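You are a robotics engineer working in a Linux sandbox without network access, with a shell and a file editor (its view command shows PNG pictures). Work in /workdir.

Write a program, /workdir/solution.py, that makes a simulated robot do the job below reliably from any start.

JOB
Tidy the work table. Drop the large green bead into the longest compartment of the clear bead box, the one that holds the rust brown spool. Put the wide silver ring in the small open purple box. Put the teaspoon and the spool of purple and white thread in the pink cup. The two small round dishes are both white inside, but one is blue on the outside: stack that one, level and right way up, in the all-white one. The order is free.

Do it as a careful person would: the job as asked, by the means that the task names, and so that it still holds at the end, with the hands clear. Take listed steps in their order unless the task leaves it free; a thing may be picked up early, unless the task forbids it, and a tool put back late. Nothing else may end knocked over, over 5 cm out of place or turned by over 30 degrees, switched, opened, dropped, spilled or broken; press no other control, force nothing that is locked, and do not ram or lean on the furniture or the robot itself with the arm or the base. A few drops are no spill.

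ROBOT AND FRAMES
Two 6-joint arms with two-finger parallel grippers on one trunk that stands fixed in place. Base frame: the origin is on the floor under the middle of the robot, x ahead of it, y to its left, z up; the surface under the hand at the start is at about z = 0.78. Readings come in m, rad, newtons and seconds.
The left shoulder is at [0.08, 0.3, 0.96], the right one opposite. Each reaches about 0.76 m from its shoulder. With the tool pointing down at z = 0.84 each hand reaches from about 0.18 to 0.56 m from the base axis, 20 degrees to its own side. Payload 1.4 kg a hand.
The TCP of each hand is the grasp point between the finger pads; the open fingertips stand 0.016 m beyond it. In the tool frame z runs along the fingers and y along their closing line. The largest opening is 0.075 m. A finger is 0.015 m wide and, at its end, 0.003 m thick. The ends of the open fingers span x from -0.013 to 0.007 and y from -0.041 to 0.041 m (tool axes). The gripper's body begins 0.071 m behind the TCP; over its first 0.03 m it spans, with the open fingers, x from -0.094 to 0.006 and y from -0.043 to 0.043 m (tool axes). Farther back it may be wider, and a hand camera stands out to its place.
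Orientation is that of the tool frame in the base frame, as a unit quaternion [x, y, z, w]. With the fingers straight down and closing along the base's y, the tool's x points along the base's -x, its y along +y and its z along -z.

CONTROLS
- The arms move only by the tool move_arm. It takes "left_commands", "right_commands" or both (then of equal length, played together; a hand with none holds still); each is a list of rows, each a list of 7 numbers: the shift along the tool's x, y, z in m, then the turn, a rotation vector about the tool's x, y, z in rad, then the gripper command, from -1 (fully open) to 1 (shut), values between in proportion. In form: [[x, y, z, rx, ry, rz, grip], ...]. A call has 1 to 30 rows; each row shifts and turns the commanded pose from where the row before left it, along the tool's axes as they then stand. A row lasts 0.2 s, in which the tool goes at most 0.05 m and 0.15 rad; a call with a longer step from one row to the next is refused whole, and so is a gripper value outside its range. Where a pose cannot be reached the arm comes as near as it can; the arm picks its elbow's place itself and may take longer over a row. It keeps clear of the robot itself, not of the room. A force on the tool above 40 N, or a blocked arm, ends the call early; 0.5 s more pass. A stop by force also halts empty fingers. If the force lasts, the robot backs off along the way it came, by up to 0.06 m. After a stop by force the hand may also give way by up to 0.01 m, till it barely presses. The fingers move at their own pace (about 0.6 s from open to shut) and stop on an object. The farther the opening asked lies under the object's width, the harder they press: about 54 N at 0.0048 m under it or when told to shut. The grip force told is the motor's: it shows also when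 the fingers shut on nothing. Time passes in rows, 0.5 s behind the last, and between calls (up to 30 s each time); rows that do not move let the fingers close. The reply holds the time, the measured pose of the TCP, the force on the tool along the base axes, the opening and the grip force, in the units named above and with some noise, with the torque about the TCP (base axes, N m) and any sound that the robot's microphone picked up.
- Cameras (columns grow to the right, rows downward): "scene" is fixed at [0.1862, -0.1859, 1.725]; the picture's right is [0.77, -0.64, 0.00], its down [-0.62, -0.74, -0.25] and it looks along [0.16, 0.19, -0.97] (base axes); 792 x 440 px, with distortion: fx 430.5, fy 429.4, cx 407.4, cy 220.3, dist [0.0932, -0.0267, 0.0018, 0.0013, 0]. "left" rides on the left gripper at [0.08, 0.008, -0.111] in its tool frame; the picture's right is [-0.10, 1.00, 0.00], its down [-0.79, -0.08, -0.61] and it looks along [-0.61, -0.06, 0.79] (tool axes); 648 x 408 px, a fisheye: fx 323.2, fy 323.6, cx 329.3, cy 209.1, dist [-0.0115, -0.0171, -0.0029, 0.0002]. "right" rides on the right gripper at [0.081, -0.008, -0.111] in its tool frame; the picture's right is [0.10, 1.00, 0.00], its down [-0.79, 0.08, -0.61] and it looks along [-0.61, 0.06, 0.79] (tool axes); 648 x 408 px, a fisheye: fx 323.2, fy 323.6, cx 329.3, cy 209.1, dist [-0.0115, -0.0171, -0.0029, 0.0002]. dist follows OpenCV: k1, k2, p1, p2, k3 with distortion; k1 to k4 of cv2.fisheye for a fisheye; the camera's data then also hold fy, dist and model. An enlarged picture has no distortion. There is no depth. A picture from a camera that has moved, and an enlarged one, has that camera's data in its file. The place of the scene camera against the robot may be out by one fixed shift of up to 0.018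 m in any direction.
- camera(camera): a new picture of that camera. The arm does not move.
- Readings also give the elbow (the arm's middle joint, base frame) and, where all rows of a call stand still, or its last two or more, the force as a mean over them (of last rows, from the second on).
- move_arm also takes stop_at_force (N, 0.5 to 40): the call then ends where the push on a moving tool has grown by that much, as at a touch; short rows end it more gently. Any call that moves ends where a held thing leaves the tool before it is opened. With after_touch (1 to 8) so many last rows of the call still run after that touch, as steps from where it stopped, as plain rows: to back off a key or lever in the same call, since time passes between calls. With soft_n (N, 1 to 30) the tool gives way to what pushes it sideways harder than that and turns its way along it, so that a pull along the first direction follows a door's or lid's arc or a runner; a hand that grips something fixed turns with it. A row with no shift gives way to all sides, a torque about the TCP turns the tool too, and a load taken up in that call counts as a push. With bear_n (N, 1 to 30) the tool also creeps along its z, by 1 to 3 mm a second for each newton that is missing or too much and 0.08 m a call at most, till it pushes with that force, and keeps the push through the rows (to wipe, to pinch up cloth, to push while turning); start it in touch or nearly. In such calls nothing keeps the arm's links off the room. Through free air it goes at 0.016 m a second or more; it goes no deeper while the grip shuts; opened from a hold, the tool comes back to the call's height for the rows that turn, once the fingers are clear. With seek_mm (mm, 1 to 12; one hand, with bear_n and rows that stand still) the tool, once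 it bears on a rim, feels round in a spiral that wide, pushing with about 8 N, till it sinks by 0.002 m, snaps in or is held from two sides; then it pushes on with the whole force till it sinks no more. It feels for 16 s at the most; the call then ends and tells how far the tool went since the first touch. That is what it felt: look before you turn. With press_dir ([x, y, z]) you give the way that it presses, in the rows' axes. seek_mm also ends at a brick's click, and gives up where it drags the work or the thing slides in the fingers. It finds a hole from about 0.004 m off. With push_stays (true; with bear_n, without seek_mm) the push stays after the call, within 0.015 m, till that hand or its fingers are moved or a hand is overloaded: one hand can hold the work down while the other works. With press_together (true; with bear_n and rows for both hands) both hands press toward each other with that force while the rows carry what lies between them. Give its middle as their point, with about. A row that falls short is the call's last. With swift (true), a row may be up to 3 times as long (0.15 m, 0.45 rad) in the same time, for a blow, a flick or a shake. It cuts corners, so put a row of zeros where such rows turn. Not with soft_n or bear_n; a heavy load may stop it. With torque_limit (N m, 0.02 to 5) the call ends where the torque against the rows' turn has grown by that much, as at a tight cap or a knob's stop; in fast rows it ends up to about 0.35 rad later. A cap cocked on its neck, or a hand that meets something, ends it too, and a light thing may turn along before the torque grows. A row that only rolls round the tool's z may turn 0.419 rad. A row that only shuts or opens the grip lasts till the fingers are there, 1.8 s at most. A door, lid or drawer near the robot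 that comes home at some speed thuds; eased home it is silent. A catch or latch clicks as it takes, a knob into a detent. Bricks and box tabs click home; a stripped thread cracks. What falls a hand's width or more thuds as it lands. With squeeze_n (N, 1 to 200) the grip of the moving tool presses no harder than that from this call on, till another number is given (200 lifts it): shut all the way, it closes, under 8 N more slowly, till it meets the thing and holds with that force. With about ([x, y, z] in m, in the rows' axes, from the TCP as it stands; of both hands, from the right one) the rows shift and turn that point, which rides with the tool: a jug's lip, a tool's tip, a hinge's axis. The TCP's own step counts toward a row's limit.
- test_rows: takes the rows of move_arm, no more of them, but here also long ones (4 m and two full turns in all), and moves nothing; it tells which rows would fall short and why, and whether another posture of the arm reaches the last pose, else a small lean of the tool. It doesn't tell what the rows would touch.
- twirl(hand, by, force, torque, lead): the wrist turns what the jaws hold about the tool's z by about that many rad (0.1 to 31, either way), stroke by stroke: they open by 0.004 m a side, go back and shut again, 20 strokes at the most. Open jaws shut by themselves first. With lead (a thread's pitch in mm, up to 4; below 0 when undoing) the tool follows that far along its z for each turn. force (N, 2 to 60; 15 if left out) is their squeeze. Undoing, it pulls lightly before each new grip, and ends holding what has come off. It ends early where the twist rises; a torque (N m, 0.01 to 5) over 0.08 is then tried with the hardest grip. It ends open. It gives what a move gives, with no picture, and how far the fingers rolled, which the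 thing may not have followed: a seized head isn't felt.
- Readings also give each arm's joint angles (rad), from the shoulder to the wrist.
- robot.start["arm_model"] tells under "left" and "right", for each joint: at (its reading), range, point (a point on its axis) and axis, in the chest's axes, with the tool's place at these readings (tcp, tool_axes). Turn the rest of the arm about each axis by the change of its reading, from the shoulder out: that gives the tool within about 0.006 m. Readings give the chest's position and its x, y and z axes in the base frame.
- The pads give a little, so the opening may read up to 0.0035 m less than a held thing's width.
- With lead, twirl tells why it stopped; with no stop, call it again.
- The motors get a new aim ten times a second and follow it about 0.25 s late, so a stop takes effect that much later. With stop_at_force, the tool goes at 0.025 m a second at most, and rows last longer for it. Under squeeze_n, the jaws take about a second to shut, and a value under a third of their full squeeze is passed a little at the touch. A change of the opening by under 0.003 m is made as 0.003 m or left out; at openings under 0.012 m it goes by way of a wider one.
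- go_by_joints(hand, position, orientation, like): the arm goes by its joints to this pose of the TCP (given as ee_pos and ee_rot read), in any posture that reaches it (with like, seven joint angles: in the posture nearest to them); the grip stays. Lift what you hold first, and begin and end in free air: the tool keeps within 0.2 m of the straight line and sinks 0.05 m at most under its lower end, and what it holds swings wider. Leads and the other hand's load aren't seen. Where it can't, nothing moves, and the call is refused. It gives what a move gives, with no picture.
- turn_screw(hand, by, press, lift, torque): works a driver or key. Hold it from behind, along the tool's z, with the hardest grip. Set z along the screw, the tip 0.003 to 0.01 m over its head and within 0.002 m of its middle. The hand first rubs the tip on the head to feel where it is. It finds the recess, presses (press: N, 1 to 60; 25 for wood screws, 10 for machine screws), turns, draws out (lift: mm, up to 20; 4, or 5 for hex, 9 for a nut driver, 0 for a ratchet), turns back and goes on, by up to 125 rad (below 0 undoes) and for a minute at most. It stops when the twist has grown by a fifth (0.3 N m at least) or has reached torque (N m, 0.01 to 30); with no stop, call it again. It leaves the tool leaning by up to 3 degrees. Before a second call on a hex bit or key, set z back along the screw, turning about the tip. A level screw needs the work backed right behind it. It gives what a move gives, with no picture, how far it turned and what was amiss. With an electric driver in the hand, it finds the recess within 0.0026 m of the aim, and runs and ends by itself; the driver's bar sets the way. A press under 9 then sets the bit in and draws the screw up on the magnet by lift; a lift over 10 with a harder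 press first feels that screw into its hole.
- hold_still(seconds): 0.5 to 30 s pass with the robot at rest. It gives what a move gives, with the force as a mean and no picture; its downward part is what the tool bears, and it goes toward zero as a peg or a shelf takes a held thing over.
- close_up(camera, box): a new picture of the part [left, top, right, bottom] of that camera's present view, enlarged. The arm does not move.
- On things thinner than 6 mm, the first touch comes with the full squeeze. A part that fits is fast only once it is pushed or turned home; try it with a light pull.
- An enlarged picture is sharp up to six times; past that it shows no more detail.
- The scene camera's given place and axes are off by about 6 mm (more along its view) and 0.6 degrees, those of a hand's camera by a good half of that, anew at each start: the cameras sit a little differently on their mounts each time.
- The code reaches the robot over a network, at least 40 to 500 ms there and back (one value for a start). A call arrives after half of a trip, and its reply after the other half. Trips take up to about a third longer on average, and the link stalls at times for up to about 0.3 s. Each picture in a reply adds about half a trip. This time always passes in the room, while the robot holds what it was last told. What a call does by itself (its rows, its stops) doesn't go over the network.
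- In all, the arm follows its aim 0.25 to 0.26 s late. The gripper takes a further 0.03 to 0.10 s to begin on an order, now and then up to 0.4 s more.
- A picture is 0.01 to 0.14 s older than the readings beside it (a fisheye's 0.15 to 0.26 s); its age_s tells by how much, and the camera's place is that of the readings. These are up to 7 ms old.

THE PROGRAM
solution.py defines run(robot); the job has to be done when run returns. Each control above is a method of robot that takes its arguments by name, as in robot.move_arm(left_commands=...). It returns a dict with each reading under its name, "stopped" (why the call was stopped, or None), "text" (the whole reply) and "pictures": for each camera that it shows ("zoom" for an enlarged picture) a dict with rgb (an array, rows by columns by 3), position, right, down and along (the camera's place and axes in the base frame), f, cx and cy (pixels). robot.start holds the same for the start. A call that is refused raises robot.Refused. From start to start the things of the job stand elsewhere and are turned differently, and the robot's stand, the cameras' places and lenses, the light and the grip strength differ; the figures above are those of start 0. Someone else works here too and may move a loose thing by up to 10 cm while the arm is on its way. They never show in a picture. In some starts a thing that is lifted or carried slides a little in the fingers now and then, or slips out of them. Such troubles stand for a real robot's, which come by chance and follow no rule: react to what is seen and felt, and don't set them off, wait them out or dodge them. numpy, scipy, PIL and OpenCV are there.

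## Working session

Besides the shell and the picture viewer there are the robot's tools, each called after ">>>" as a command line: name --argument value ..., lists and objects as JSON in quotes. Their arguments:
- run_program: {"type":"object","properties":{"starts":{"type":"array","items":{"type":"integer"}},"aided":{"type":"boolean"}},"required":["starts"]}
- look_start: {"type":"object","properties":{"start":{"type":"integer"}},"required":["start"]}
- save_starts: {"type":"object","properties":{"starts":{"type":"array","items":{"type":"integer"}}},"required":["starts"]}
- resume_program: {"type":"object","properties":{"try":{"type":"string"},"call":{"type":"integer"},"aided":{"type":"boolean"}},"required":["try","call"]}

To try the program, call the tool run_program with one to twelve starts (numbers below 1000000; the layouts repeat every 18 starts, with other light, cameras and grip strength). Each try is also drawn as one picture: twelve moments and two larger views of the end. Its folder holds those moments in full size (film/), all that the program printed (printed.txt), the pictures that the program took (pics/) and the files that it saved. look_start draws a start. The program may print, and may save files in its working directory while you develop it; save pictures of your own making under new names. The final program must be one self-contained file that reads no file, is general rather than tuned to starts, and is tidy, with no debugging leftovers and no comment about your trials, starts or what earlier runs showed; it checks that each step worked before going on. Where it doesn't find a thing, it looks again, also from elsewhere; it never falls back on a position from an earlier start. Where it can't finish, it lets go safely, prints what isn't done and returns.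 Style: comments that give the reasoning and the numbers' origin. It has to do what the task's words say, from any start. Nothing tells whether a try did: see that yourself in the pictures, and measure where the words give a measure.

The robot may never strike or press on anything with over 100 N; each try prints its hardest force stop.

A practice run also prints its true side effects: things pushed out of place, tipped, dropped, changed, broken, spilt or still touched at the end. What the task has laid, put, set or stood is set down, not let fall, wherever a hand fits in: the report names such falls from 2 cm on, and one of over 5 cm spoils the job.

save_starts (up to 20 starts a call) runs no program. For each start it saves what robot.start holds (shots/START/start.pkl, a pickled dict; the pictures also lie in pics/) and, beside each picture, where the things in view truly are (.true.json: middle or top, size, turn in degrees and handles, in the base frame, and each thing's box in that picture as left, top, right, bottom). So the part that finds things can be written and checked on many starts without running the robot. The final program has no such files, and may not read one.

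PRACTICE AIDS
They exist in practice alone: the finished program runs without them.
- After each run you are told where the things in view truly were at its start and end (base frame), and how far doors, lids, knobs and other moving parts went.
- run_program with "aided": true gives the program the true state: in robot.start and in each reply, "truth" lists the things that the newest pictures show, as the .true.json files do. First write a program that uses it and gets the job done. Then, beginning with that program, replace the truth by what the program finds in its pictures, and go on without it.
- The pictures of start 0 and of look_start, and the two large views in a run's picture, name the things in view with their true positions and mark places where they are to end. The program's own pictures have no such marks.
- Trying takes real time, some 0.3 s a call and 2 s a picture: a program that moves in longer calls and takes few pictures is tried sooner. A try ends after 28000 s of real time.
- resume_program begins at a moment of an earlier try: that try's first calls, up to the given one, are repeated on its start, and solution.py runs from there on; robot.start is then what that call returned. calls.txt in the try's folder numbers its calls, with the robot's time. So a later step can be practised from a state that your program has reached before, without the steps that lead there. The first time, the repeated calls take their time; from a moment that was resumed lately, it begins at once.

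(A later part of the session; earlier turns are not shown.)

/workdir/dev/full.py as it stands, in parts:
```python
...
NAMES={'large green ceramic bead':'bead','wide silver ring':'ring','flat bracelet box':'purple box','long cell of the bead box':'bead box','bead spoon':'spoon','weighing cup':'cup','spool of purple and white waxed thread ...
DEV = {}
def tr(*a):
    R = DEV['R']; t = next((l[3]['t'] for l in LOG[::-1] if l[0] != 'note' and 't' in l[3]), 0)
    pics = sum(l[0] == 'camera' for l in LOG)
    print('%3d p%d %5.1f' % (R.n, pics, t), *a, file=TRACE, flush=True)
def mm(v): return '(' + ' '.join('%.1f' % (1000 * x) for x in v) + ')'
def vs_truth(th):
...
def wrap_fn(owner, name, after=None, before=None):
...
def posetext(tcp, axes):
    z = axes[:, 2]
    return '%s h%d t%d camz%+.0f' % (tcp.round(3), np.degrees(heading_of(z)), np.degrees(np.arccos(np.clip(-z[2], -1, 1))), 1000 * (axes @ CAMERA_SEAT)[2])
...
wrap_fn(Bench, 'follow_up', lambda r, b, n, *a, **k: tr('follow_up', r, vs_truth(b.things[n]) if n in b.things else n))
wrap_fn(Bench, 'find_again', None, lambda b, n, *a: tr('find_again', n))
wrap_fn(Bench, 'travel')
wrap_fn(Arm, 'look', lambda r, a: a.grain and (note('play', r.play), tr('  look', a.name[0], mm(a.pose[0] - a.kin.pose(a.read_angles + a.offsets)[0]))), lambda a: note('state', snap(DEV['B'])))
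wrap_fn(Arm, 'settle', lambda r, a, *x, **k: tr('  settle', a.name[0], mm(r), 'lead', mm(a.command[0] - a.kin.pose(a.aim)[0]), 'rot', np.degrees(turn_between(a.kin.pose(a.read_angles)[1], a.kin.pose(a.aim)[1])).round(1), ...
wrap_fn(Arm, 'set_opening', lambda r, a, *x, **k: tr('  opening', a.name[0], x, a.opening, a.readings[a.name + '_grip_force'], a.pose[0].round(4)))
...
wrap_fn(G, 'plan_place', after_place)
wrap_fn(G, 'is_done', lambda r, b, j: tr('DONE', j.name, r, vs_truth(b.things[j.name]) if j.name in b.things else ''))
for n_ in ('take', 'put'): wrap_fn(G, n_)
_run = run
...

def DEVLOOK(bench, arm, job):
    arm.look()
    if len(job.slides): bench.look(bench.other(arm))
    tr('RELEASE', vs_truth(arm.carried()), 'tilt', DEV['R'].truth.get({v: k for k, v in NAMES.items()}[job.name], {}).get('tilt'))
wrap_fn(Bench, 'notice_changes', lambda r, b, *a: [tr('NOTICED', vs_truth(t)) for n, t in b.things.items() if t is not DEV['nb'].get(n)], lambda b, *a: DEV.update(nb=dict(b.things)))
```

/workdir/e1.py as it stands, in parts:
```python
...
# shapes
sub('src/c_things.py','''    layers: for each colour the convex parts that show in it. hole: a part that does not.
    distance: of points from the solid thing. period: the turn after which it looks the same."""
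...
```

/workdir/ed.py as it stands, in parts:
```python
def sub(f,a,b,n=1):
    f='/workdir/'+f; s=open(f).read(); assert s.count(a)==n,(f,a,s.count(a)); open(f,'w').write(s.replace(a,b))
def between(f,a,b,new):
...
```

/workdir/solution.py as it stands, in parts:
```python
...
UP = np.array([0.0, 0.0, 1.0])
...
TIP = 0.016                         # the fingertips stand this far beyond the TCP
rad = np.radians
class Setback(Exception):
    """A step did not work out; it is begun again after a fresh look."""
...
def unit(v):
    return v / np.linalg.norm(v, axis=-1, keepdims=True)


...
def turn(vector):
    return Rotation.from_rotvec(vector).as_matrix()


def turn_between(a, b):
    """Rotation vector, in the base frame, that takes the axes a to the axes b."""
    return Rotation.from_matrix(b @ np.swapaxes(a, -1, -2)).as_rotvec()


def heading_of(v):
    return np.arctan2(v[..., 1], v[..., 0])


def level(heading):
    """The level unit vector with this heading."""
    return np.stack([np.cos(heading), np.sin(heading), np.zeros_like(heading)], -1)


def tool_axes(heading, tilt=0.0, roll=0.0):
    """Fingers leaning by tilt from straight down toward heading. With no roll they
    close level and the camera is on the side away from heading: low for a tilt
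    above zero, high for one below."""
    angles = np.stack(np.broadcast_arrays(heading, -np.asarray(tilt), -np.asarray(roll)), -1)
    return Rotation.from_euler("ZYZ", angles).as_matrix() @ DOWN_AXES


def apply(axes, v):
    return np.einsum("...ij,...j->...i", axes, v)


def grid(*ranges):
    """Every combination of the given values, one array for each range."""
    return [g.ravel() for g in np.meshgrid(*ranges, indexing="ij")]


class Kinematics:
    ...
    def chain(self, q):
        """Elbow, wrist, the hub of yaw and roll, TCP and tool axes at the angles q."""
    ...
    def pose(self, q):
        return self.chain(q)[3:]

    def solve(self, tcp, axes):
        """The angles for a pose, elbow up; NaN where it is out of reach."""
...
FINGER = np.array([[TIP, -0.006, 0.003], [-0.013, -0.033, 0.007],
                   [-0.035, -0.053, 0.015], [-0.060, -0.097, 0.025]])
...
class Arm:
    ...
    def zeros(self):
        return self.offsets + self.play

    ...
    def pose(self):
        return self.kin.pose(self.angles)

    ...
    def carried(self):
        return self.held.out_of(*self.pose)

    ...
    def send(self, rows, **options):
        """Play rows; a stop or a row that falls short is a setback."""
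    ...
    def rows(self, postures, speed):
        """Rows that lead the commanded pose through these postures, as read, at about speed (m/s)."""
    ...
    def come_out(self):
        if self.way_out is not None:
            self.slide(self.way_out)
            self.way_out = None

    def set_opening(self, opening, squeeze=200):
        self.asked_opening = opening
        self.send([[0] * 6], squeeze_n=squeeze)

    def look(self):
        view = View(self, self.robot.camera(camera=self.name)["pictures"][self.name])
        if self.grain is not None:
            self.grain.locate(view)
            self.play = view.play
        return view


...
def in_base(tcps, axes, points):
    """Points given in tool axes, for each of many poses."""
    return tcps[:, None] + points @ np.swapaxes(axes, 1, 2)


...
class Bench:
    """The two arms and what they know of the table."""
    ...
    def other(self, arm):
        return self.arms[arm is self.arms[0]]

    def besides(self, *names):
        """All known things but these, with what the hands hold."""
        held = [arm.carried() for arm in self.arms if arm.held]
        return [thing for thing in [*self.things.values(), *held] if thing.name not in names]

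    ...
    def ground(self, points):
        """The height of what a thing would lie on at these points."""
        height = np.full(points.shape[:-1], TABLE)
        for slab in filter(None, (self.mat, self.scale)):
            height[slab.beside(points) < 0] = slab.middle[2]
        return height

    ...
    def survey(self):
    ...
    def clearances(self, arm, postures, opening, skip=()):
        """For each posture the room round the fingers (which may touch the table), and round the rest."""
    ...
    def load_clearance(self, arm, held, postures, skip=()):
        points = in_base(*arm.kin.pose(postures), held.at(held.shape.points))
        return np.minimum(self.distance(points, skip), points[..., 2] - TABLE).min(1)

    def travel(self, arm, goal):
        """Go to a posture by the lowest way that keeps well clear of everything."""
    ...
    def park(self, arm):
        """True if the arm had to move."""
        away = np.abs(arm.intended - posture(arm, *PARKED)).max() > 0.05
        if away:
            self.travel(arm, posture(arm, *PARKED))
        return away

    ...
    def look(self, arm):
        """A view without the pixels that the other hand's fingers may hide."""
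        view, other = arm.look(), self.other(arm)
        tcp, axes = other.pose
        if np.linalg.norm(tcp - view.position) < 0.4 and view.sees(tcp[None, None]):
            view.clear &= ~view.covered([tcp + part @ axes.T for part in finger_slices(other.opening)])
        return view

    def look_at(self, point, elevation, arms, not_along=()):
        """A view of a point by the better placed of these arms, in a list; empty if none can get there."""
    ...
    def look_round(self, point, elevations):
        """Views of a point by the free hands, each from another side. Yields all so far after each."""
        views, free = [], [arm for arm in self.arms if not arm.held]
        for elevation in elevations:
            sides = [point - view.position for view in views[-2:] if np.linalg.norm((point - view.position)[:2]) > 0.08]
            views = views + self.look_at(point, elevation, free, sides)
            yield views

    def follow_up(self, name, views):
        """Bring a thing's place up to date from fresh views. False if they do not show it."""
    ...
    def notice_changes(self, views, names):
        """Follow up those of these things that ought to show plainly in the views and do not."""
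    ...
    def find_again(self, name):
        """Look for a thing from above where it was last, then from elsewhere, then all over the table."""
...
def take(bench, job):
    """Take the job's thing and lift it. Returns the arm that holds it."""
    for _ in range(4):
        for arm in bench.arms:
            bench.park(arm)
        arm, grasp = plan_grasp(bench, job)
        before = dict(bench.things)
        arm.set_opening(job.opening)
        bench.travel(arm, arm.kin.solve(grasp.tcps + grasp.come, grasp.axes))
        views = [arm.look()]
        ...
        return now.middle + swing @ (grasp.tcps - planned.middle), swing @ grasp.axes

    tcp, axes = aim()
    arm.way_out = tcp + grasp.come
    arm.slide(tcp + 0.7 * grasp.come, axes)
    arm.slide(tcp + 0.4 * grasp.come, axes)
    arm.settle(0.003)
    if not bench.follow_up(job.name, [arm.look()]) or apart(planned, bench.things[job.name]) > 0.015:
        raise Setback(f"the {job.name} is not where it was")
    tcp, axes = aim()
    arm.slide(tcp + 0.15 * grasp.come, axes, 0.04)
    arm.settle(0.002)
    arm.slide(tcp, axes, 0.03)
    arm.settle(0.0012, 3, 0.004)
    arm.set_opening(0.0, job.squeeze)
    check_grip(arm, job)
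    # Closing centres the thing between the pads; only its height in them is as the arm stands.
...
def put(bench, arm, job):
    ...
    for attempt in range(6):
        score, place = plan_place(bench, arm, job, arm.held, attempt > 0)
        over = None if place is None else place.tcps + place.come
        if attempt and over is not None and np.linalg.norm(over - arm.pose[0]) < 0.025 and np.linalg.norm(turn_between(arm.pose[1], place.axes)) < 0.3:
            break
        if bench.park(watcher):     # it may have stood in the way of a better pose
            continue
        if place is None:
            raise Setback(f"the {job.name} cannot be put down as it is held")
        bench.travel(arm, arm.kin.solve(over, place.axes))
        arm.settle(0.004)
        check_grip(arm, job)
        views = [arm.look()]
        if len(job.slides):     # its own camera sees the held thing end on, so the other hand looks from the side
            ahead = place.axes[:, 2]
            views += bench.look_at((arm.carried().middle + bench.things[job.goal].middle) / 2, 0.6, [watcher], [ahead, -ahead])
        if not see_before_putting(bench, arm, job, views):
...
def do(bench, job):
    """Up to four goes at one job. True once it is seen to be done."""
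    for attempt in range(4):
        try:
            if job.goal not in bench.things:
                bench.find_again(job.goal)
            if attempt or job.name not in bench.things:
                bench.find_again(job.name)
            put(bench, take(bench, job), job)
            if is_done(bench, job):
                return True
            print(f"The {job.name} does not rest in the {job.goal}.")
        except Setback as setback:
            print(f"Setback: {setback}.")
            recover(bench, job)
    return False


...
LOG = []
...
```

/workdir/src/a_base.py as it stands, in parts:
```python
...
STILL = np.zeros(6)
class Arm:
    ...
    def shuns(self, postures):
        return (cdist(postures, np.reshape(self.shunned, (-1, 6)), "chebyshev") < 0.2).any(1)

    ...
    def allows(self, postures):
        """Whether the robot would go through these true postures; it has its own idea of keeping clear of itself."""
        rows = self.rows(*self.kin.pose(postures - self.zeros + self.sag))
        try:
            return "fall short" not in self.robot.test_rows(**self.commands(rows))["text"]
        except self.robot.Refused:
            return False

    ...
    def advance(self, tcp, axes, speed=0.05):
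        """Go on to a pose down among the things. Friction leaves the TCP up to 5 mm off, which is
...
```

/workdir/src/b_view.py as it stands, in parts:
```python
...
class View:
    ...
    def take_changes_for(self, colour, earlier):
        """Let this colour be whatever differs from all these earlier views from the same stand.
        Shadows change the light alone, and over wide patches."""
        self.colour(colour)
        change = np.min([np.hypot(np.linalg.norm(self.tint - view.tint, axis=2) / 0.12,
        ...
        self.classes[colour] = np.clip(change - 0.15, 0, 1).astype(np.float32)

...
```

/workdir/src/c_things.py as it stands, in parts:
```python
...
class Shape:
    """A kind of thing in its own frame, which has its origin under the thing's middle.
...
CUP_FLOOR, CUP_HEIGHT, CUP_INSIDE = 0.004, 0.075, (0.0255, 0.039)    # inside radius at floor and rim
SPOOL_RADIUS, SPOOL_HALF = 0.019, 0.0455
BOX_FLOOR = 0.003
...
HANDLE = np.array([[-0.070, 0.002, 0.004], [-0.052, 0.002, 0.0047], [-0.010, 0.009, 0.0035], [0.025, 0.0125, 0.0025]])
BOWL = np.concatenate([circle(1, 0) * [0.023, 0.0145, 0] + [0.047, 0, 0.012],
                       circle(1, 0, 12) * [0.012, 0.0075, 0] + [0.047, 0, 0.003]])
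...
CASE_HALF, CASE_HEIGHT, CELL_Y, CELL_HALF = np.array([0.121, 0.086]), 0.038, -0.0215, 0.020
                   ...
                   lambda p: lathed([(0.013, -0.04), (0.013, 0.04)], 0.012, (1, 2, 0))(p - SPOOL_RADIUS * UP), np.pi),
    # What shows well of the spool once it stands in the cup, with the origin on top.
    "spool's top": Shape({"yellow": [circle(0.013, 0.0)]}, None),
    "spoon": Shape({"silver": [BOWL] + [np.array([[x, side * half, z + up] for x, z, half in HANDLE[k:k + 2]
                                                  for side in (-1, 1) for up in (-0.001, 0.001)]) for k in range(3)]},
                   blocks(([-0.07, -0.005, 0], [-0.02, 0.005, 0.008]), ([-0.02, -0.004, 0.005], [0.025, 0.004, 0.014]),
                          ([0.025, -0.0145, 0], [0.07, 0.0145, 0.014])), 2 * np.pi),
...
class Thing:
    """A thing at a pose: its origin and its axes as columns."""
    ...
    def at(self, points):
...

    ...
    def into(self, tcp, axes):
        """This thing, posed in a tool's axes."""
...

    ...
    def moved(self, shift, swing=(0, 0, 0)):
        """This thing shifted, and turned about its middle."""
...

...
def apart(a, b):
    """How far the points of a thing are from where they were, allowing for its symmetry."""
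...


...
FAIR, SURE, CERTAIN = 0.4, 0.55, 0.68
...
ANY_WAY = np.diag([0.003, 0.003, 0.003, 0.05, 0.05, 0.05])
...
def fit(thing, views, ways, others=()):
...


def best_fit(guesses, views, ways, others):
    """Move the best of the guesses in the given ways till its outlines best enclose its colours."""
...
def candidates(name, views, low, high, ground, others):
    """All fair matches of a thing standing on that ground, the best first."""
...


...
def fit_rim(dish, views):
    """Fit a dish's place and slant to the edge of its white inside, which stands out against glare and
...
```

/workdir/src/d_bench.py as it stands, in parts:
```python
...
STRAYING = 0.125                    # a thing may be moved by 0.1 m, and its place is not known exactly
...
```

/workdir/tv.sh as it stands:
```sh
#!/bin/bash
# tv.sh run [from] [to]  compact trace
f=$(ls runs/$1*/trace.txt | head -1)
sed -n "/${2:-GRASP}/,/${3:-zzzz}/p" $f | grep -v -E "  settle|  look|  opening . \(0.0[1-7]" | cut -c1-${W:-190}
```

```bash
cd /workdir; cat > src/e_jobs.py <<'EOF'
# ------------------------------------------------------------------ the five jobs

HEADINGS = rad(np.arange(-180, 180, 15))
# The way down to a thing on the table: a look from far, one from just over it, and a last stop.
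FROM_ABOVE = [0.105 * UP, 0.036 * UP, 0.01 * UP]


class Options:
    """Tool poses to choose from. Costs are reckoned in millimetres of lost clearance. The hand
    comes by the stops of way, and leaves to go; both are given as offsets from the pose."""

    def __init__(self, tcps, axes, cost, way, go=0.06 * UP):
        self.tcps, self.axes, self.cost = tcps, axes, cost
        *self.way, self.go = (np.broadcast_to(offset, tcps.shape) for offset in (*way, go))

    def __getitem__(self, index):
        return Options(self.tcps[index], self.axes[index], self.cost[index], [stop[index] for stop in self.way], self.go[index])

    def course(self, arm):
        """The postures at all stops of the way in, at the pose, and at the end of the way out."""
        return np.array([arm.kin.solve(self.tcps + offset, self.axes) for offset in (*self.way, 0, self.go)])


def pinch(points, axes, depth):
    """The TCPs that bring these points between the pads, with the fingers' lowest corner depth below."""
    x, z = grid(np.arange(-0.03, 0.0061, 0.001), np.arange(TIP - 0.025, TIP + 1e-6, 0.001))
    pad = np.stack([x, 0 * x, z], -1)[x >= np.interp(-z, -FINGER[:, 0], FINGER[:, 1]) - 1e-6]
    heights = axes[:, 2] @ pad.T
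    heights -= heights.min(1, keepdims=True) + depth
    weights = np.exp(-(heights / 0.0012) ** 2 - ((pad - [0, 0, TIP]) ** 2).sum(1) / 0.02 ** 2)
    return points - apply(axes, weights @ pad / weights.sum(1, keepdims=True))


def round_about(point, depth, cost_of_tilt):
    """Grasps from above of a thing that is round about the vertical through this point."""
    heading, tilt = grid(HEADINGS, rad([-24, -12, 0, 12, 24, 34]))
    axes = tool_axes(heading, tilt)
    return Options(pinch(point, axes, depth), axes, cost_of_tilt * np.abs(tilt), FROM_ABOVE)


def lowered(held, axes, own_point, places, floor):
    """The TCPs that bring a point of the held thing over these places, and its lowest point to floor."""
    tcps = places - axes @ held.at(own_point)
    tcps[:, 2] = floor - (axes[:, 2] @ held.at(held.shape.points).T).min(1)
    return tcps


def hanging(direction, heading, lean, aside):
    """Tool axes that point a direction of the tool's x-z plane down, with the fingers toward
    heading; its upper end then leans back toward the hand by lean, and sideways by aside."""
    tilt = np.arctan2(direction[0], direction[2])
    heading = heading + np.pi * (tilt < 0)
    return turn(aside[:, None] * level(heading)) @ tool_axes(heading, tilt - np.sign(tilt) * lean)


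def room_in_cup(cup, points):
    """How far inside the cup's wall these points are; ample for those above its rim."""
    own = cup.own(points)
    inside = np.interp(own[..., 2], [CUP_FLOOR, CUP_HEIGHT], CUP_INSIDE) - np.hypot(own[..., 0], own[..., 1])
    return np.where(own[..., 2] < CUP_HEIGHT + 0.01, inside, 1.0).min(-1)


def slid(bench, arm, views, pivot, shifts, swings):
    """The held thing as the views show it, if it has slid in the plane of the pads by about
    one of these shifts along it and turned by about one of these swings round its point pivot."""
    thing, axes = arm.carried(), arm.pose[1]
    along, across, lever = thing.axes[:, 0], np.cross(axes[:, 1], thing.axes[:, 0]), thing.middle - pivot
    guesses = [thing.moved(a * along + b * across + turn(swing * axes[:, 1]) @ lever - lever, swing * axes[:, 1])
               for a, b, swing in zip(*grid(shifts, [-0.004, 0, 0.004], swings))]
    ways = ANY_WAY[[0, 2, 4]]
    return best_fit(guesses, views, np.hstack([ways[:, :3] @ axes.T, ways[:, 3:] @ axes.T]), bench.besides(thing.name))


class Job:
    """One thing and where it goes."""
    name = goal = None
    opening = width = None      # fingers apart on the way in; least and most reading on the thing
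    squeeze = 25                # newtons
    looks = 2                   # at so many stops of the way to the goal the hand looks
    watched = False             # whether the other hand then looks on from the side
    after = ()                  # what has to be in the goal first
    elevations = (1.4, 0.9, 0.9)    # of the looks that check the outcome

    def grasps(self, thing):
        raise NotImplementedError

    def places(self, bench, held):
        raise NotImplementedError

    def in_hand(self, bench, arm, view, beside):
        """The held thing as the hand's view and the views from beside show it; None if they do not."""
        return None

    def sees_goal(self, bench, views):
        return bench.follow_up(self.goal, views)

    def resting(self, bench, views):
        """The thing as these views show it in its goal; None if it is not rightly there."""
        raise NotImplementedError


class BeadJob(Job):
    name, goal, opening, width = "bead", "bead box", 0.036, (0.009, 0.021)

    def grasps(self, thing):
        return round_about(thing.middle, 0.006, 6)

    def places(self, bench, held):
        """As deep in the free half of the compartment as the fingers fit. The box is far off,
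        so the hand leans over its front rows."""
        case = bench.things[self.goal]
        heading, tilt, roll, along, fall = grid(rad(np.arange(-60, 61, 15)), rad(np.arange(20, 71, 7)),
                                                rad(np.arange(-120, 121, 20)), [0.04, 0.065], np.arange(0.012, 0.046, 0.004))
        axes = tool_axes(heading, tilt, roll)
        places = case.at(np.stack([along, np.full_like(along, CELL_Y), 0 * along], -1))
        tcps = lowered(held, axes, held.shape.middle, places, case.position[2] + 0.002 + fall)
        over = 0.045 * UP - 0.02 * axes[:, :, 2]
        return Options(tcps, axes, 500 * fall + 60 * np.abs(along - 0.06), [over, 0.35 * over], over)

    def resting(self, bench, views):
        case = bench.things[self.goal]
        floor = case.at(np.array([0, CELL_Y, 0.002]))
        half = np.abs(case.axes[:2, :2]) @ [CASE_HALF[0], CELL_HALF]
        for thing in candidates(self.name, views, floor[:2] - half, floor[:2] + half, lambda points: floor[2], []):
            x, y, _ = case.own(thing.middle)
            if abs(y - CELL_Y) < CELL_HALF and abs(x) < CASE_HALF[0]:
                return thing
        return None


class RingJob(Job):
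    name, goal, opening, width = "ring", "purple box", 0.047, (0.022, 0.032)

    def grasps(self, thing):
        # The ring is 6 mm high, so the fingertips go right down to the table.
        return round_about(thing.middle - 0.0015 * UP, 0.003, 10)

    def places(self, bench, held):
        box = bench.things[self.goal]
        heading, tilt, roll, fall = grid(HEADINGS, rad([0, 12, 24, 34]), rad(np.arange(-180, 180, 45)), [0.005, 0.008, 0.012, 0.016])
        axes = tool_axes(heading, tilt, roll)
        slant = np.arccos(np.clip(axes[:, 2] @ held.axes[:, 2], -1, 1))
        tcps = lowered(held, axes, held.shape.middle, box.position, box.position[2] + BOX_FLOOR + fall)
        return Options(tcps, axes, 1200 * fall + 10 * slant, [0.075 * UP, 0.03 * UP, 0.01 * UP])

    def resting(self, bench, views):
        box = bench.things[self.goal]
        floor = box.at(BOX_FLOOR * UP)
        for thing in candidates(self.name, views, floor[:2] - 0.04, floor[:2] + 0.04, lambda points: floor[2], []):
            if np.abs(box.own(thing.middle)[:2]).max() < 0.035:
                return thing
        return None


class DishJob(Job):
    """The dish is wider than the fingers open, so it is pinched by its wall, one finger in it and one under it."""
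    name, goal, opening, width, squeeze = "blue dish", "white dish", 0.017, (0.0008, 0.015), 45
    SLOPE = rad(42)
    NESTED = 0.011              # how much higher it stands in the other dish

    def grasps(self, thing):
        heading, roll = grid(rad(np.arange(-180, 180, 7.5)), rad([-90, 90]))
        axes = thing.axes @ tool_axes(heading, np.pi / 2 - self.SLOPE, roll)
        rim, back = thing.at(0.0225 * UP - 0.0535 * level(heading)), -axes[:, :, 2]
        # The pads widen toward -x, so their middle is 4 mm that way.
        return Options(rim + axes @ [0.004, 0, -0.004], axes, 0 * heading,
                       [0.07 * back + 0.04 * UP, 0.04 * back, 0.012 * back], 0.04 * UP)

    def places(self, bench, held):
        under = bench.things[self.goal]
        axes = turn(rad(np.arange(-180, 180, 7.5))[:, None] * UP) @ held.axes.T
        tcps = under.position + (self.NESTED + 0.003) * UP - axes @ held.position
        return Options(tcps, axes, np.zeros(len(axes)), [0.06 * UP, 0.025 * UP, 0.01 * UP], -0.04 * axes[:, :, 2])

    def in_hand(self, bench, arm, view, beside):
        dish = fit_rim(arm.carried(), [view])
        return dish if dish.contrast > 0.45 else None

    def sees_goal(self, bench, views):
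        """The upper dish hides the lower one, so the stack is known by its rim's height."""
        old = bench.things[self.goal].position
        for rim in candidates(self.name, views, old[:2] - STRAYING, old[:2] + STRAYING, lambda points: old[2] + self.NESTED, []):
            rim = fit_rim(rim, views)
            if rim.contrast > 0.45 and abs(rim.position[2] - old[2] - self.NESTED) < 0.006:
                if np.linalg.norm((rim.position - old)[:2]) > 0.02:
                    bench.things[self.goal] = Thing(self.goal, rim.position - self.NESTED * UP, np.eye(3))
                return True
        return bench.follow_up(self.goal, views)

    def resting(self, bench, views):
        nested = bench.things[self.goal].position + self.NESTED * UP
        dish = fit_rim(Thing(self.name, nested, np.eye(3)), views)
        off, level_enough = dish.position - nested, dish.axes[2, 2] > np.cos(rad(6))
        return dish if dish.contrast > 0.45 and level_enough and np.hypot(*off[:2]) < 0.012 and abs(off[2]) < 0.006 else None


class SpoolJob(Job):
    """The spool is longer than the cup is wide. It is taken near one end with the fingers slanting
    along it, so that it can be stood up in the cup without the hand lying flat."""
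    name, goal, opening, width, watched = "spool", "cup", 0.056, (0.03, 0.042), True
    elevations = (1.0, 1.0, 1.0)    # from straight above one looks through its core

    def grasps(self, thing):
        if abs(thing.axes[2, 0]) > 0.7:     # it has come to stand on end
            return round_about(thing.middle + 0.031 * UP, 0.007, 0)
        end, from_middle, tilt, aside = grid([-1, 1], [0.025, 0.031], rad([-34, -27, -20, 25, 33, 40]), rad([-20, -10, 0, 10, 20]))
        toward = end[:, None] * thing.axes[:, 0]        # from the fingers to the end that goes down
        axes = turn(aside[:, None] * toward) @ tool_axes(heading_of(toward) + np.pi * (tilt < 0), tilt)
        tcps = pinch(thing.middle - from_middle[:, None] * toward, axes, 0.010)
        return Options(tcps, axes, 10 * np.abs(aside) + 300 * (from_middle - 0.025), FROM_ABOVE)

    def places(self, bench, held):
        cup = bench.things[self.goal]
        end = np.sign(held.axes[:, 0] @ (held.middle - [0, 0, TIP / 2]))
        heading, lean, aside, fall = grid(HEADINGS, rad([-6, 0, 6, 12]), rad([-8, 0, 8]), [0.003, 0.007, 0.012, 0.018, 0.026, 0.035])
        axes = hanging(end * held.axes[:, 0], heading, lean, aside)
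        foot = held.shape.middle + [end * SPOOL_HALF, 0, 0]
        tcps = lowered(held, axes, foot, cup.position, cup.position[2] + CUP_FLOOR + fall)
        room = room_in_cup(cup, in_base(tcps, axes, held.at(held.shape.points)))
        cost = 700 * fall + 30 * np.hypot(lean, aside) + 3000 * np.maximum(0.003 - room, 0)
        at_rim = (CUP_HEIGHT - CUP_FLOOR - fall)[:, None] * UP
        return Options(tcps, axes, cost, [at_rim + 0.03 * UP, at_rim + 0.008 * UP, at_rim - 0.016 * UP, 0.015 * UP])[room > 0]

    def in_hand(self, bench, arm, view, beside):
        spool = slid(bench, arm, [view, *beside[-1:]], arm.pose[0], [-0.012, 0, 0.012], rad(np.arange(-40, 41, 8)))
        return spool if spool.contrast > FAIR else None

    def resting(self, bench, views):
        """Its top stands out of the cup; its foot is as nearly under that as the wall allows."""
        cup = bench.things[self.goal]
        guesses = [Thing("spool's top", cup.at(np.array([x, y, CUP_FLOOR + 2 * SPOOL_HALF])), np.eye(3))
                   for x, y in zip(*grid(*[np.arange(-0.03, 0.031, 0.0075)] * 2))]
        top = best_fit(guesses, views, ANY_WAY[:3], [])
        x, y, z = cup.own(top.position)
        if top.contrast < FAIR or np.hypot(x, y) > 0.036 or not 0.085 < z < 0.11:
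            return None
        foot = cup.at(np.array([x, y, 0]) * min(1, 0.007 / (np.hypot(x, y) + 1e-9)) + CUP_FLOOR * UP)
        along = unit(top.position - foot)
        axes = turn(heading_of(along) * UP) @ turn([0, -np.arcsin(along[2]), 0])
        return Thing(self.name, top.position - axes @ [SPOOL_HALF, 0, SPOOL_RADIUS], axes)


class SpoonJob(Job):
    """The spoon goes in bowl first beside the spool, and is held slantwise like it. It would tip the light cup if that were empty."""
    name, goal, opening, width, watched, looks = "spoon", "cup", 0.028, (0.002, 0.013), True, 4
    after = ("spool",)
    elevations = (0.8, 0.8, 1.2)
    POINT = np.array([0.07, 0, 0.011])      # the bowl's tip

    def grasps(self, thing):
        along, tilt, aside = grid([-0.018, -0.026, -0.034], rad([-34, -27, -20, -10, 10, 20, 30, 38]), rad([-10, 0, 10]))
        toward = thing.axes[:, 0]
        axes = turn(aside[:, None] * toward) @ tool_axes(heading_of(toward) + np.pi * (tilt < 0), tilt)
        points = thing.at(np.stack([along, 0 * along, np.full_like(along, 0.005)], -1))
        return Options(pinch(points, axes, 0.005) - 0.001 * UP, axes, 25 * np.abs(aside) - 150 * along, FROM_ABOVE)

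    def places(self, bench, held):
        """The bowl goes down by the wall, beyond the spool (side 1) or on the hand's side of it."""
        cup, spool = bench.things[self.goal], bench.things["spool"]
        heading, lean, side, fall = grid(HEADINGS, rad([-10, -5, 0, 5, 10, 15]), [-1, 1], [0.012, 0.018, 0.026, 0.035])
        axes = hanging(held.axes[:, 0], heading, lean, 0 * lean)
        outward = side[:, None] * level(heading)
        # The bowl is 9 mm deep, and its middle 23 mm from its tip.
        radius = np.interp(CUP_FLOOR + fall + 0.023, [CUP_FLOOR, CUP_HEIGHT], CUP_INSIDE) - 0.009
        tcps = lowered(held, axes, np.array([0.047, 0, 0.007]), cup.position + radius[:, None] * outward, cup.position[2] + CUP_FLOOR + fall)
        # Where the spool leans, and where the handle would push its top aside, is the worse side.
        leans = outward @ (spool.middle + abs(spool.axes[2, 0]) / spool.axes[2, 0] * SPOOL_HALF * spool.axes[:, 0] - cup.position)
        cost = 400 * fall + 3 * (side < 0) + 500 * (leans + np.maximum(leans + SPOOL_RADIUS - radius + 0.06 * np.tan(side * lean), 0))
        # The point passes the spool's top far out, and only then, just over the rim, comes inward.
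        out = (CUP_INSIDE[1] - 0.005 - ((tcps + axes @ held.at(self.POINT) - cup.position) * outward).sum(1))[:, None] * outward
        at_rim = (CUP_HEIGHT - CUP_FLOOR - fall)[:, None] * UP
        over, back = at_rim + 0.04 * UP + out, -level(heading)
        # The first two stops are off to the side, so that the watching hand sees what lies behind the spoon.
        way = [over + 0.05 * back, over + 0.025 * back, over, at_rim + 0.008 * UP + out, at_rim - 0.002 * UP + 0.5 * out, 0.5 * at_rim]
        return Options(tcps, axes, cost, way, 0.06 * UP - 0.03 * axes[:, :, 2])

    def in_hand(self, bench, arm, view, beside):
        if len(beside) < 3:
            return None
        spoon = slid(bench, arm, beside[-1:], arm.pose[0], [-0.014, -0.007, 0, 0.007, 0.014], rad(np.arange(-45, 46, 2.5)))
        return spoon if spoon.contrast > 0.3 else None

    def resting(self, bench, views):
        cup, guesses = bench.things[self.goal], []
        for heading, lean, back in zip(*grid(rad(np.arange(-180, 180, 7.5)), rad(np.arange(0, 41, 4)), [-0.018, 0.0, 0.018])):
            axes = turn(heading * UP) @ turn([0, np.pi / 2 + lean, 0])
            tip = cup.at((CUP_FLOOR + 0.003) * UP) + back * level(heading)
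            guesses.append(Thing("spoon's handle", tip - axes @ self.POINT, axes))
        handle = best_fit(guesses, views, ANY_WAY[:5], bench.besides(self.name))
        spoon = Thing(self.name, handle.position, handle.axes)
        return spoon if handle.contrast > 0.3 and -0.01 < room_in_cup(cup, spoon.at(self.POINT)[None]) < 0.04 else None


# Small things first; the spool before the spoon, which then fills the gap that is left.
JOBS = [BeadJob(), RingJob(), DishJob(), SpoolJob(), SpoonJob()]


# ------------------------------------------------------------------ choosing poses

def rate(bench, arm, options, opening, skip=(), held=None, held_skip=()):
    """A score for each option: room round the hand and in the joints, less its cost."""
    course = options.course(arm)
    slack = arm.slack(course).min(0)
    plain = np.where((slack > 0.04) & ~arm.shuns(course[0]), 25 * np.minimum(slack, 0.22) - options.cost, -np.inf)
    scores = np.full(len(plain), -np.inf)
    order = np.argsort(-plain)[:np.isfinite(plain).sum()]
    for first in range(0, len(order), 300):
        some = order[first:first + 300]
        if plain[some[0]] < scores.max() - 8:   # the rest could hardly catch up
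            break
        fingers, rest = np.full(len(some), 0.008), np.full(len(some), 0.025)
        for q in np.roll(course[::-1], -1, axis=0):     # the pose itself first, as it rules out the most
            now = bench.clearances(arm, q[some], opening, skip)
            fingers, rest = np.minimum(fingers, now[0]), np.minimum(rest, now[1])
            if held is not None:
                rest = np.minimum(rest, 0.006 + bench.load_clearance(arm, held, q[some], held_skip) * 4)
            keep = (fingers > 0.0015) & (rest > 0.004)
            some, fingers, rest = some[keep], fingers[keep], rest[keep]
            if not len(some):
                break
        scores[some] = plain[some] + 1200 * (fingers - 0.008) + 500 * (rest - 0.025)
    return scores


def plan_place(bench, arm, job, held, stop=None):
    """Score and best pose to let go in. If the hand is at a stop of its way there, it would rather stay on that way."""
    options = job.places(bench, held)
    if stop is not None:
        tcp, axes = arm.pose
        options.cost = (options.cost + 12 * np.linalg.norm(turn_between(axes, options.axes), axis=1)
                        + 200 * np.linalg.norm(options.tcps + options.way[stop] - tcp, axis=1))
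    # The dish's lower finger has to go right down to the other dish's wall.
    skip = (job.name, job.goal) if isinstance(job, DishJob) else (job.name,)
    scores = rate(bench, arm, options, job.width[1] + 0.006, skip, held, (job.name, job.goal, *job.after))
    return (scores.max(), options[scores.argmax()]) if np.isfinite(scores).any() else (-np.inf, None)


def plan_grasp(bench, job):
    """The arm and grasp that do best for both taking the thing and putting it down."""
    thing, plans = bench.things[job.name], []
    options = job.grasps(thing)
    for arm in bench.arms:
        scores, tried = rate(bench, arm, options, job.opening, (job.name,)), []
        for k in np.argsort(-scores)[:np.isfinite(scores).sum()]:
            held = thing.into(options.tcps[k], options.axes[k])
            # Grasps that hold the thing alike would be put down alike.
            mark = np.append(held.axes[:, 0 if thing.shape.period else 2] * 0.03 * (thing.shape.radius > 0.01), held.middle)
            if len(tried) < 10 and all(np.linalg.norm(mark - earlier) > 0.003 for earlier in tried):
                tried.append(mark)
                plans.append((scores[k] + plan_place(bench, arm, job, held)[0], arm, options[k]))
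    score, arm, grasp = max(plans, key=lambda plan: plan[0], default=(-np.inf, None, None))
    if not np.isfinite(score):
        raise Setback(f"no hand can take the {job.name} to its place from where it lies")
    return arm, grasp


EOF
cat > src/f_work.py <<'EOF'
# ------------------------------------------------------------------ taking and putting

def holds(arm):
    return arm.opening > 0.0008     # shut on nothing the fingers read zero


def check_grip(arm):
    if not holds(arm):
        raise Setback(f"the {arm.held.name} has left the fingers")


def approach(bench, arm, option):
    """Travel to the first stop of the way in. False if the robot would not go the whole course."""
    course = option.course(arm)
    return bench.travel(arm, course[0], course[1:])


def take(bench, job):
    """Take the job's thing and lift it. Returns the arm that holds it."""
    for _ in range(8):
        bench.park(*bench.arms)
        arm, grasp = plan_grasp(bench, job)
        before = dict(bench.things)
        arm.set_opening(job.opening)
        if not approach(bench, arm, grasp):
            continue
        views = [arm.look()]
        bench.notice_changes(views)
        if not bench.follow_up(job.name, views) and not bench.find_again(job.name):
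            raise Setback(f"the {job.name} is nowhere to be seen")
        if arm.ahead and all(apart(before[name], bench.things[name]) < 0.01 for name in before):
            break
    else:
        raise Setback(f"no hand gets to the {job.name}")
    planned = before[job.name]

    def aim():      # the grasp moves along with the thing
        now = bench.things[job.name]
        swing = now.axes @ planned.axes.T
        if np.linalg.norm(turn_between(planned.axes, now.axes)) > 0.3 or apart(planned, now) > 0.015:
            raise Setback(f"the {job.name} is not where it was")
        return now.middle + swing @ (grasp.tcps - planned.middle), swing @ grasp.axes

    tcp, axes = aim()
    arm.advance(tcp + grasp.way[1], axes, 0.07)
    if not bench.follow_up(job.name, [arm.look()]):
        raise Setback(f"the {job.name} is not where it was")
    tcp, axes = aim()
    if not all(arm.advance(tcp + offset, axes, 0.04) for offset in (*grasp.way[1:], 0)):
        raise Setback(f"something is in the way to the {job.name}")
    arm.set_opening(0.0, job.squeeze)
    if not job.width[0] < arm.opening < job.width[1]:
        raise Setback(f"the fingers have not closed on the {job.name}")
    # Closing centres the thing between the pads; along them it is where the hand has got to.
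    arm.held = bench.things.pop(job.name).into(tcp + axes @ ((arm.pose[0] - tcp) @ axes * [1, 0, 1]), axes)
    arm.taken_at, arm.way_back = (tcp, axes), [tcp + grasp.go]
    arm.come_out()
    check_grip(arm)
    return arm


def look_on(bench, watcher, beside):
    """Add a view of the watching hand to its earlier ones. It has not moved, so bare metal shows as what has changed."""
    beside.append(bench.look(watcher))
    if len(beside) > 2:
        beside[-1].take_changes_for("silver", beside[:2])


def close_in(bench, arm, job, place, beside):
    """At the first stops of the way to the goal, see how the goal stands and how the thing is held,
    and mend the plan. Returns the place, or None if the hand has to come anew."""
    for stop in range(job.looks):
        if stop and not arm.advance(place.tcps + place.way[stop], place.axes):
            return None
        check_grip(arm)
        view = arm.look()
        if beside:
            look_on(bench, bench.other(arm), beside)
        elif job.watched and not stop:      # a hand's own camera sees a long thing end on
            ahead, over_goal = place.axes[:, 2], bench.things[job.goal].position + 0.11 * UP
            beside += bench.look_at(over_goal, 0.6, [bench.other(arm)], [ahead, -ahead])
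        was, now = arm.carried(), job.in_hand(bench, arm, view, beside)
        if now is not None:
            arm.held = now.into(*arm.pose)
        bench.notice_changes([view, *beside[-1:]])
        if not stop and not bench.follow_up(job.goal, [view, *beside]):
            if not bench.find_again(job.goal):
                raise Setback(f"the {job.goal} is nowhere to be seen")
            return None
        place = plan_place(bench, arm, job, arm.held, stop)[1]
        # At the last stop the thing is too near its goal for more than a small correction.
        if place is None or stop == job.looks - 1 and apart(was, arm.carried()) > 0.012:
            return None
        if np.linalg.norm(place.tcps + place.way[stop] - arm.pose[0]) > 0.03 or np.linalg.norm(turn_between(arm.pose[1], place.axes)) > 0.6:
            return None
        if not arm.advance(place.tcps + place.way[stop], place.axes):
            return None
    return place


def put(bench, arm, job):
    """Carry the held thing to its goal and set it down. Returns the views of the watching hand."""
    for _ in range(8):
        arm.come_out()
        bench.park(bench.other(arm))
        place, beside = plan_place(bench, arm, job, arm.held)[1], []
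        if place is None:
            break
        if not approach(bench, arm, place):
            continue
        place = close_in(bench, arm, job, place, beside)
        if place is not None and all(arm.advance(place.tcps + offset, place.axes, 0.04) for offset in place.way[job.looks:]):
            arm.advance(place.tcps, place.axes, 0.03)       # if it stops short here, it rests already
            check_grip(arm)
            let_go(bench, arm, place.tcps + place.go)
            return beside
    raise Setback(f"the {job.name} cannot be put down as it is held")


def let_go(bench, arm, way_out):
    arm.set_opening(arm.opening + 0.009)
    bench.things[arm.held.name], arm.held, arm.way_back = arm.carried(), None, [way_out]
    arm.come_out()


def put_back(bench, arm):
    """Set the held thing down where it was taken, or else right under the hand."""
    bench.park(bench.other(arm))
    tcp, axes = arm.taken_at
    if not bench.travel(arm, arm.kin.solve(tcp + 0.06 * UP, axes)):
        tcp, axes = arm.pose
    thing = arm.carried()
    drop = thing.at(thing.shape.points)[:, 2].min() - bench.ground(thing.middle) - 0.003
    for tcp in arm.pose[0] - np.linspace(0, drop, int(abs(drop) / 0.015) + 2)[1:, None] * UP:
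        if not arm.advance(tcp, axes):
            break
    let_go(bench, arm, tcp - 0.05 * axes[:, 2])


def clear_hands(bench):
    """Take the hands out from among the things, empty, and park them."""
    for _ in range(3):
        try:
            for arm in bench.arms:
                if arm.held:
                    arm.send([STILL] * 3)           # lets the fingers shut if the thing is gone
                    if not holds(arm):
                        bench.things[arm.held.name], arm.held = arm.carried(), None
                if not arm.held and arm.asked_opening == 0:
                    arm.set_opening(arm.opening + 0.012)
                arm.come_out()
                if arm.held:
                    put_back(bench, arm)
            bench.park(*bench.arms)
            return
        except Setback as setback:
            print(f"Setback: {setback}.")


def is_done(bench, job, beside=()):
    """Whether the job's thing rests in its goal, by the watching hand's view or else by looks from two or three sides."""
    looks = bench.look_round(bench.things[job.goal].middle, job.elevations)
    if len(beside) > 2:
        bench.park(bench.other(beside[0].arm))
        look_on(bench, beside[0].arm, beside)
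        looks = itertools.chain([beside[-1:]], looks)
    for views in looks:
        thing = job.resting(bench, views) if job.sees_goal(bench, views) else None
        if thing is not None:
            bench.things[job.name], bench.inside[job.name] = thing, job.goal
            return True
    return False


def do(bench, job):
    """Up to four goes at one job. Returns what is amiss with it, or None once it is seen to be done."""
    if any(name not in bench.inside for name in job.after):
        return f"it has to go in after the {job.after[0]}"
    amiss = None
    for arm in bench.arms:
        arm.shunned = []
    for _ in range(4):
        try:
            if job.goal not in bench.things and not bench.find_again(job.goal):
                return f"the {job.goal} is nowhere to be seen"
            if (amiss or job.name not in bench.things) and not bench.find_again(job.name):
                # It is not on the table, so it may be in its goal after all.
                return None if bench.find_again(job.goal) and is_done(bench, job) else "it is nowhere to be seen"
            if is_done(bench, job, put(bench, take(bench, job), job)):
                return None
            amiss = f"it is not seen to rest in the {job.goal}"
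        except Setback as setback:
            amiss = str(setback)
        print(f"Setback with the {job.name}: {amiss}.")
        clear_hands(bench)
    return amiss


def run(robot):
    bench = Bench(robot)
    amiss = {job: "it was not begun" for job in JOBS}
    try:
        bench.survey()
        for name in {name for job in JOBS for name in (job.name, job.goal)} - set(bench.things):
            bench.find_again(name)      # before any hand goes down, since it could be in the way
        for job in 2 * JOBS:            # what fails at first gets a second turn
            if amiss[job]:
                amiss[job] = do(bench, job)
    except Setback as setback:
        print(f"Setback: {setback}.")
    clear_hands(bench)
    for job in JOBS:
        print(f"Not done: the {job.name} in the {job.goal}; {amiss[job]}." if amiss[job] else f"The {job.name} is in the {job.goal}.")
EOF
python3 - <<'EOF'
import sys; sys.path.insert(0,'/workdir')
from ed import *
sub('src/c_things.py','''    "spoon": Shape({"silver": [BOWL] + [np.array([[x, side * half, z + up] for x, z, half in HANDLE[k:k + 2]
                                                  for side in (-1, 1) for up in (-0.001, 0.001)]) for k in range(3)]},
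''','''    "spoon's handle": Shape({"silver": HANDLE_PARTS[:2]}, None),
    "spoon": Shape({"silver": [BOWL, *HANDLE_PARTS]},
''')
sub('src/c_things.py','''BOWL = np''','''HANDLE_PARTS = [np.array([[x, side * half, z + up] for x, z, half in HANDLE[k:k + 2] for side in (-1, 1) for up in (-0.001, 0.001)])
                for k in range(3)]
BOWL = np''')
sub('src/c_things.py','''    # What shows well of the spool once it stands in the cup, with the origin on top.
''','''    # What shows of the spool and the spoon once they stand in the cup.
''')
s=open('dev/full.py').read()
i=s.index("wrap_fn(Arm, 'settle'"); j=s.index("\n",i)
s=s[:i]+"""wrap_fn(Arm, 'advance', lambda r, a, *x, **k: tr('  adv' if r else 'BLOCKED', a.name[0], mm(a.miss), 'lead', mm(a.command[0] - a.kin.pose(a.aim)[0]), 'z%.4f' % a.pose[0][2], 'F', np.round(a.readings[a.name + '_ft_force'])))
wrap_fn(Arm, 'allows', lambda r, a, p: r or tr('DISALLOWED', a.name, posetext(*a.kin.pose(p[-1])), LOG[-1][3].get('text', '')[:200].replace(chr(10), ' ')))"""+s[j:]
s=s.replace("wrap_fn(Bench, 'travel')","wrap_fn(Bench, 'travel', lambda r, b, a, g, *x: r or tr('NO WAY', a.name, posetext(*a.kin.pose(g))))")
s=s.replace("wrap_fn(Bench, 'find_again', None, lambda","wrap_fn(Bench, 'find_again', lambda r, b, n: tr('found', r, vs_truth(b.things[n]) if n in b.things else n), lambda")
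s=s.replace("lambda r, b, j: tr('DONE'","lambda r, b, j, *a: tr('DONE'")
s=s.replace("('take', 'put')","('take', 'put', 'put_back', 'close_in')")
i=s.index("def DEVLOOK"); j=s.index("wrap_fn(Bench, 'notice_changes'")
s=s[:i]+"""def before_let_go(bench, arm, *a):
    if DEV['R'].truth: DEV['R'].camera(camera=arm.name)
    th = arm.carried()
    tr('RELEASE', vs_truth(th), 'low%.3f' % th.at(th.shape.points)[:, 2].min(), 'tilt', DEV['R'].truth.get({v: k for k, v in NAMES.items()}[th.name], {}).get('tilt'))
wrap_fn(G, 'let_go', None, before_let_go)
def in_hand_after(r, j, b, arm, v, beside):
    if r is not None: tr('HOLD', 'moved %.1f' % (1000 * apart(arm.carried(), r)), 'turn %.1f' % np.degrees(np.linalg.norm(turn_between(arm.carried().axes, r.axes))), vs_truth(r), 'tilt %.0f' % np.degrees(np.arccos(r.axes[2, 2])), DEV['R'].truth.get({v: k for k, v in NAMES.items()}[r.name], {}).get('tilt'))
    elif j.name != 'spoon' or len(beside) > 2: tr('HOLD unseen', j.name)
for c_ in (DishJob, SpoolJob, SpoonJob): wrap_fn(c_, 'in_hand', in_hand_after)
"""+s[j:]
open('dev/full.py','w').write(s)
open('tv.sh','w').write('''#!/bin/bash
f=$(ls runs/$1*/trace.txt | head -1)
sed -n "/${2:-GRASP}/,/${3:-zzzz}/p" $f | grep -v -E "  adv|  look|  opening . \\\\(0.0[0-7][0-9]|${X:-zzzz}" | cut -c1-${W:-170}
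''')
EOF
./build.sh dev/full.py; python3 -m pyflakes solution.py 2>/dev/null | head; time python3 plan_test.py all 0 7 2>&1 | tail -20
```

```text
2028 solution.py
sol:1618: RuntimeWarning: invalid value encountered in scalar divide
0 bead l z0.797 h0 t0 camz+111 sl0.63 f9 r51 -> z0.829 h0 t41 camz+31 sl0.22 f8 r54 low0.814 sc-10 6s
0 ring l z0.797 h-14 t12 camz+92 sl0.69 f69 r55 -> z0.805 h0 t0 camz+111 sl0.79 f6 r55 low0.788 sc-5 7s
0 blue  r z0.827 h22 t48 camz+74 sl0.65 f5 r37 -> z0.819 h75 t48 camz+74 sl0.70 f-2 r28 low0.794 sc6 0s
0 spool r z0.805 h-41 t27 camz+124 sl0.41 f21 r32 -> z0.857 h0 t64 camz-23 sl0.78 f6 r25 low0.787 sc-2 2s
0 spoon r z0.796 h-18 t9 camz+123 sl0.43 f44 r26 -> z0.890 h-29 t75 camz-49 sl0.27 f11 r31 low0.802 sc-2 2s
7 bead l z0.798 h0 t34 camz+47 sl0.46 f16 r24 -> z0.845 h0 t62 camz-2 sl0.22 f8 r35 low0.830 sc-17 2s
7 ring l z0.797 h-90 t11 camz+92 sl0.44 f14 r55 -> z0.805 h0 t0 camz+111 sl0.42 f6 r55 low0.788 sc-5 4s
7 blue  r z0.827 h7 t48 camz+74 sl0.32 f5 r37 -> z0.819 h-7 t48 camz+74 sl0.26 f-2 r52 low0.794 sc6 0s
7 no hand can take the spool to its place from where it lies
7 no hand can take the spoon to its place from where it lies
real	0m23.406s
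user	0m25.352s
sys	0m0.068s
```

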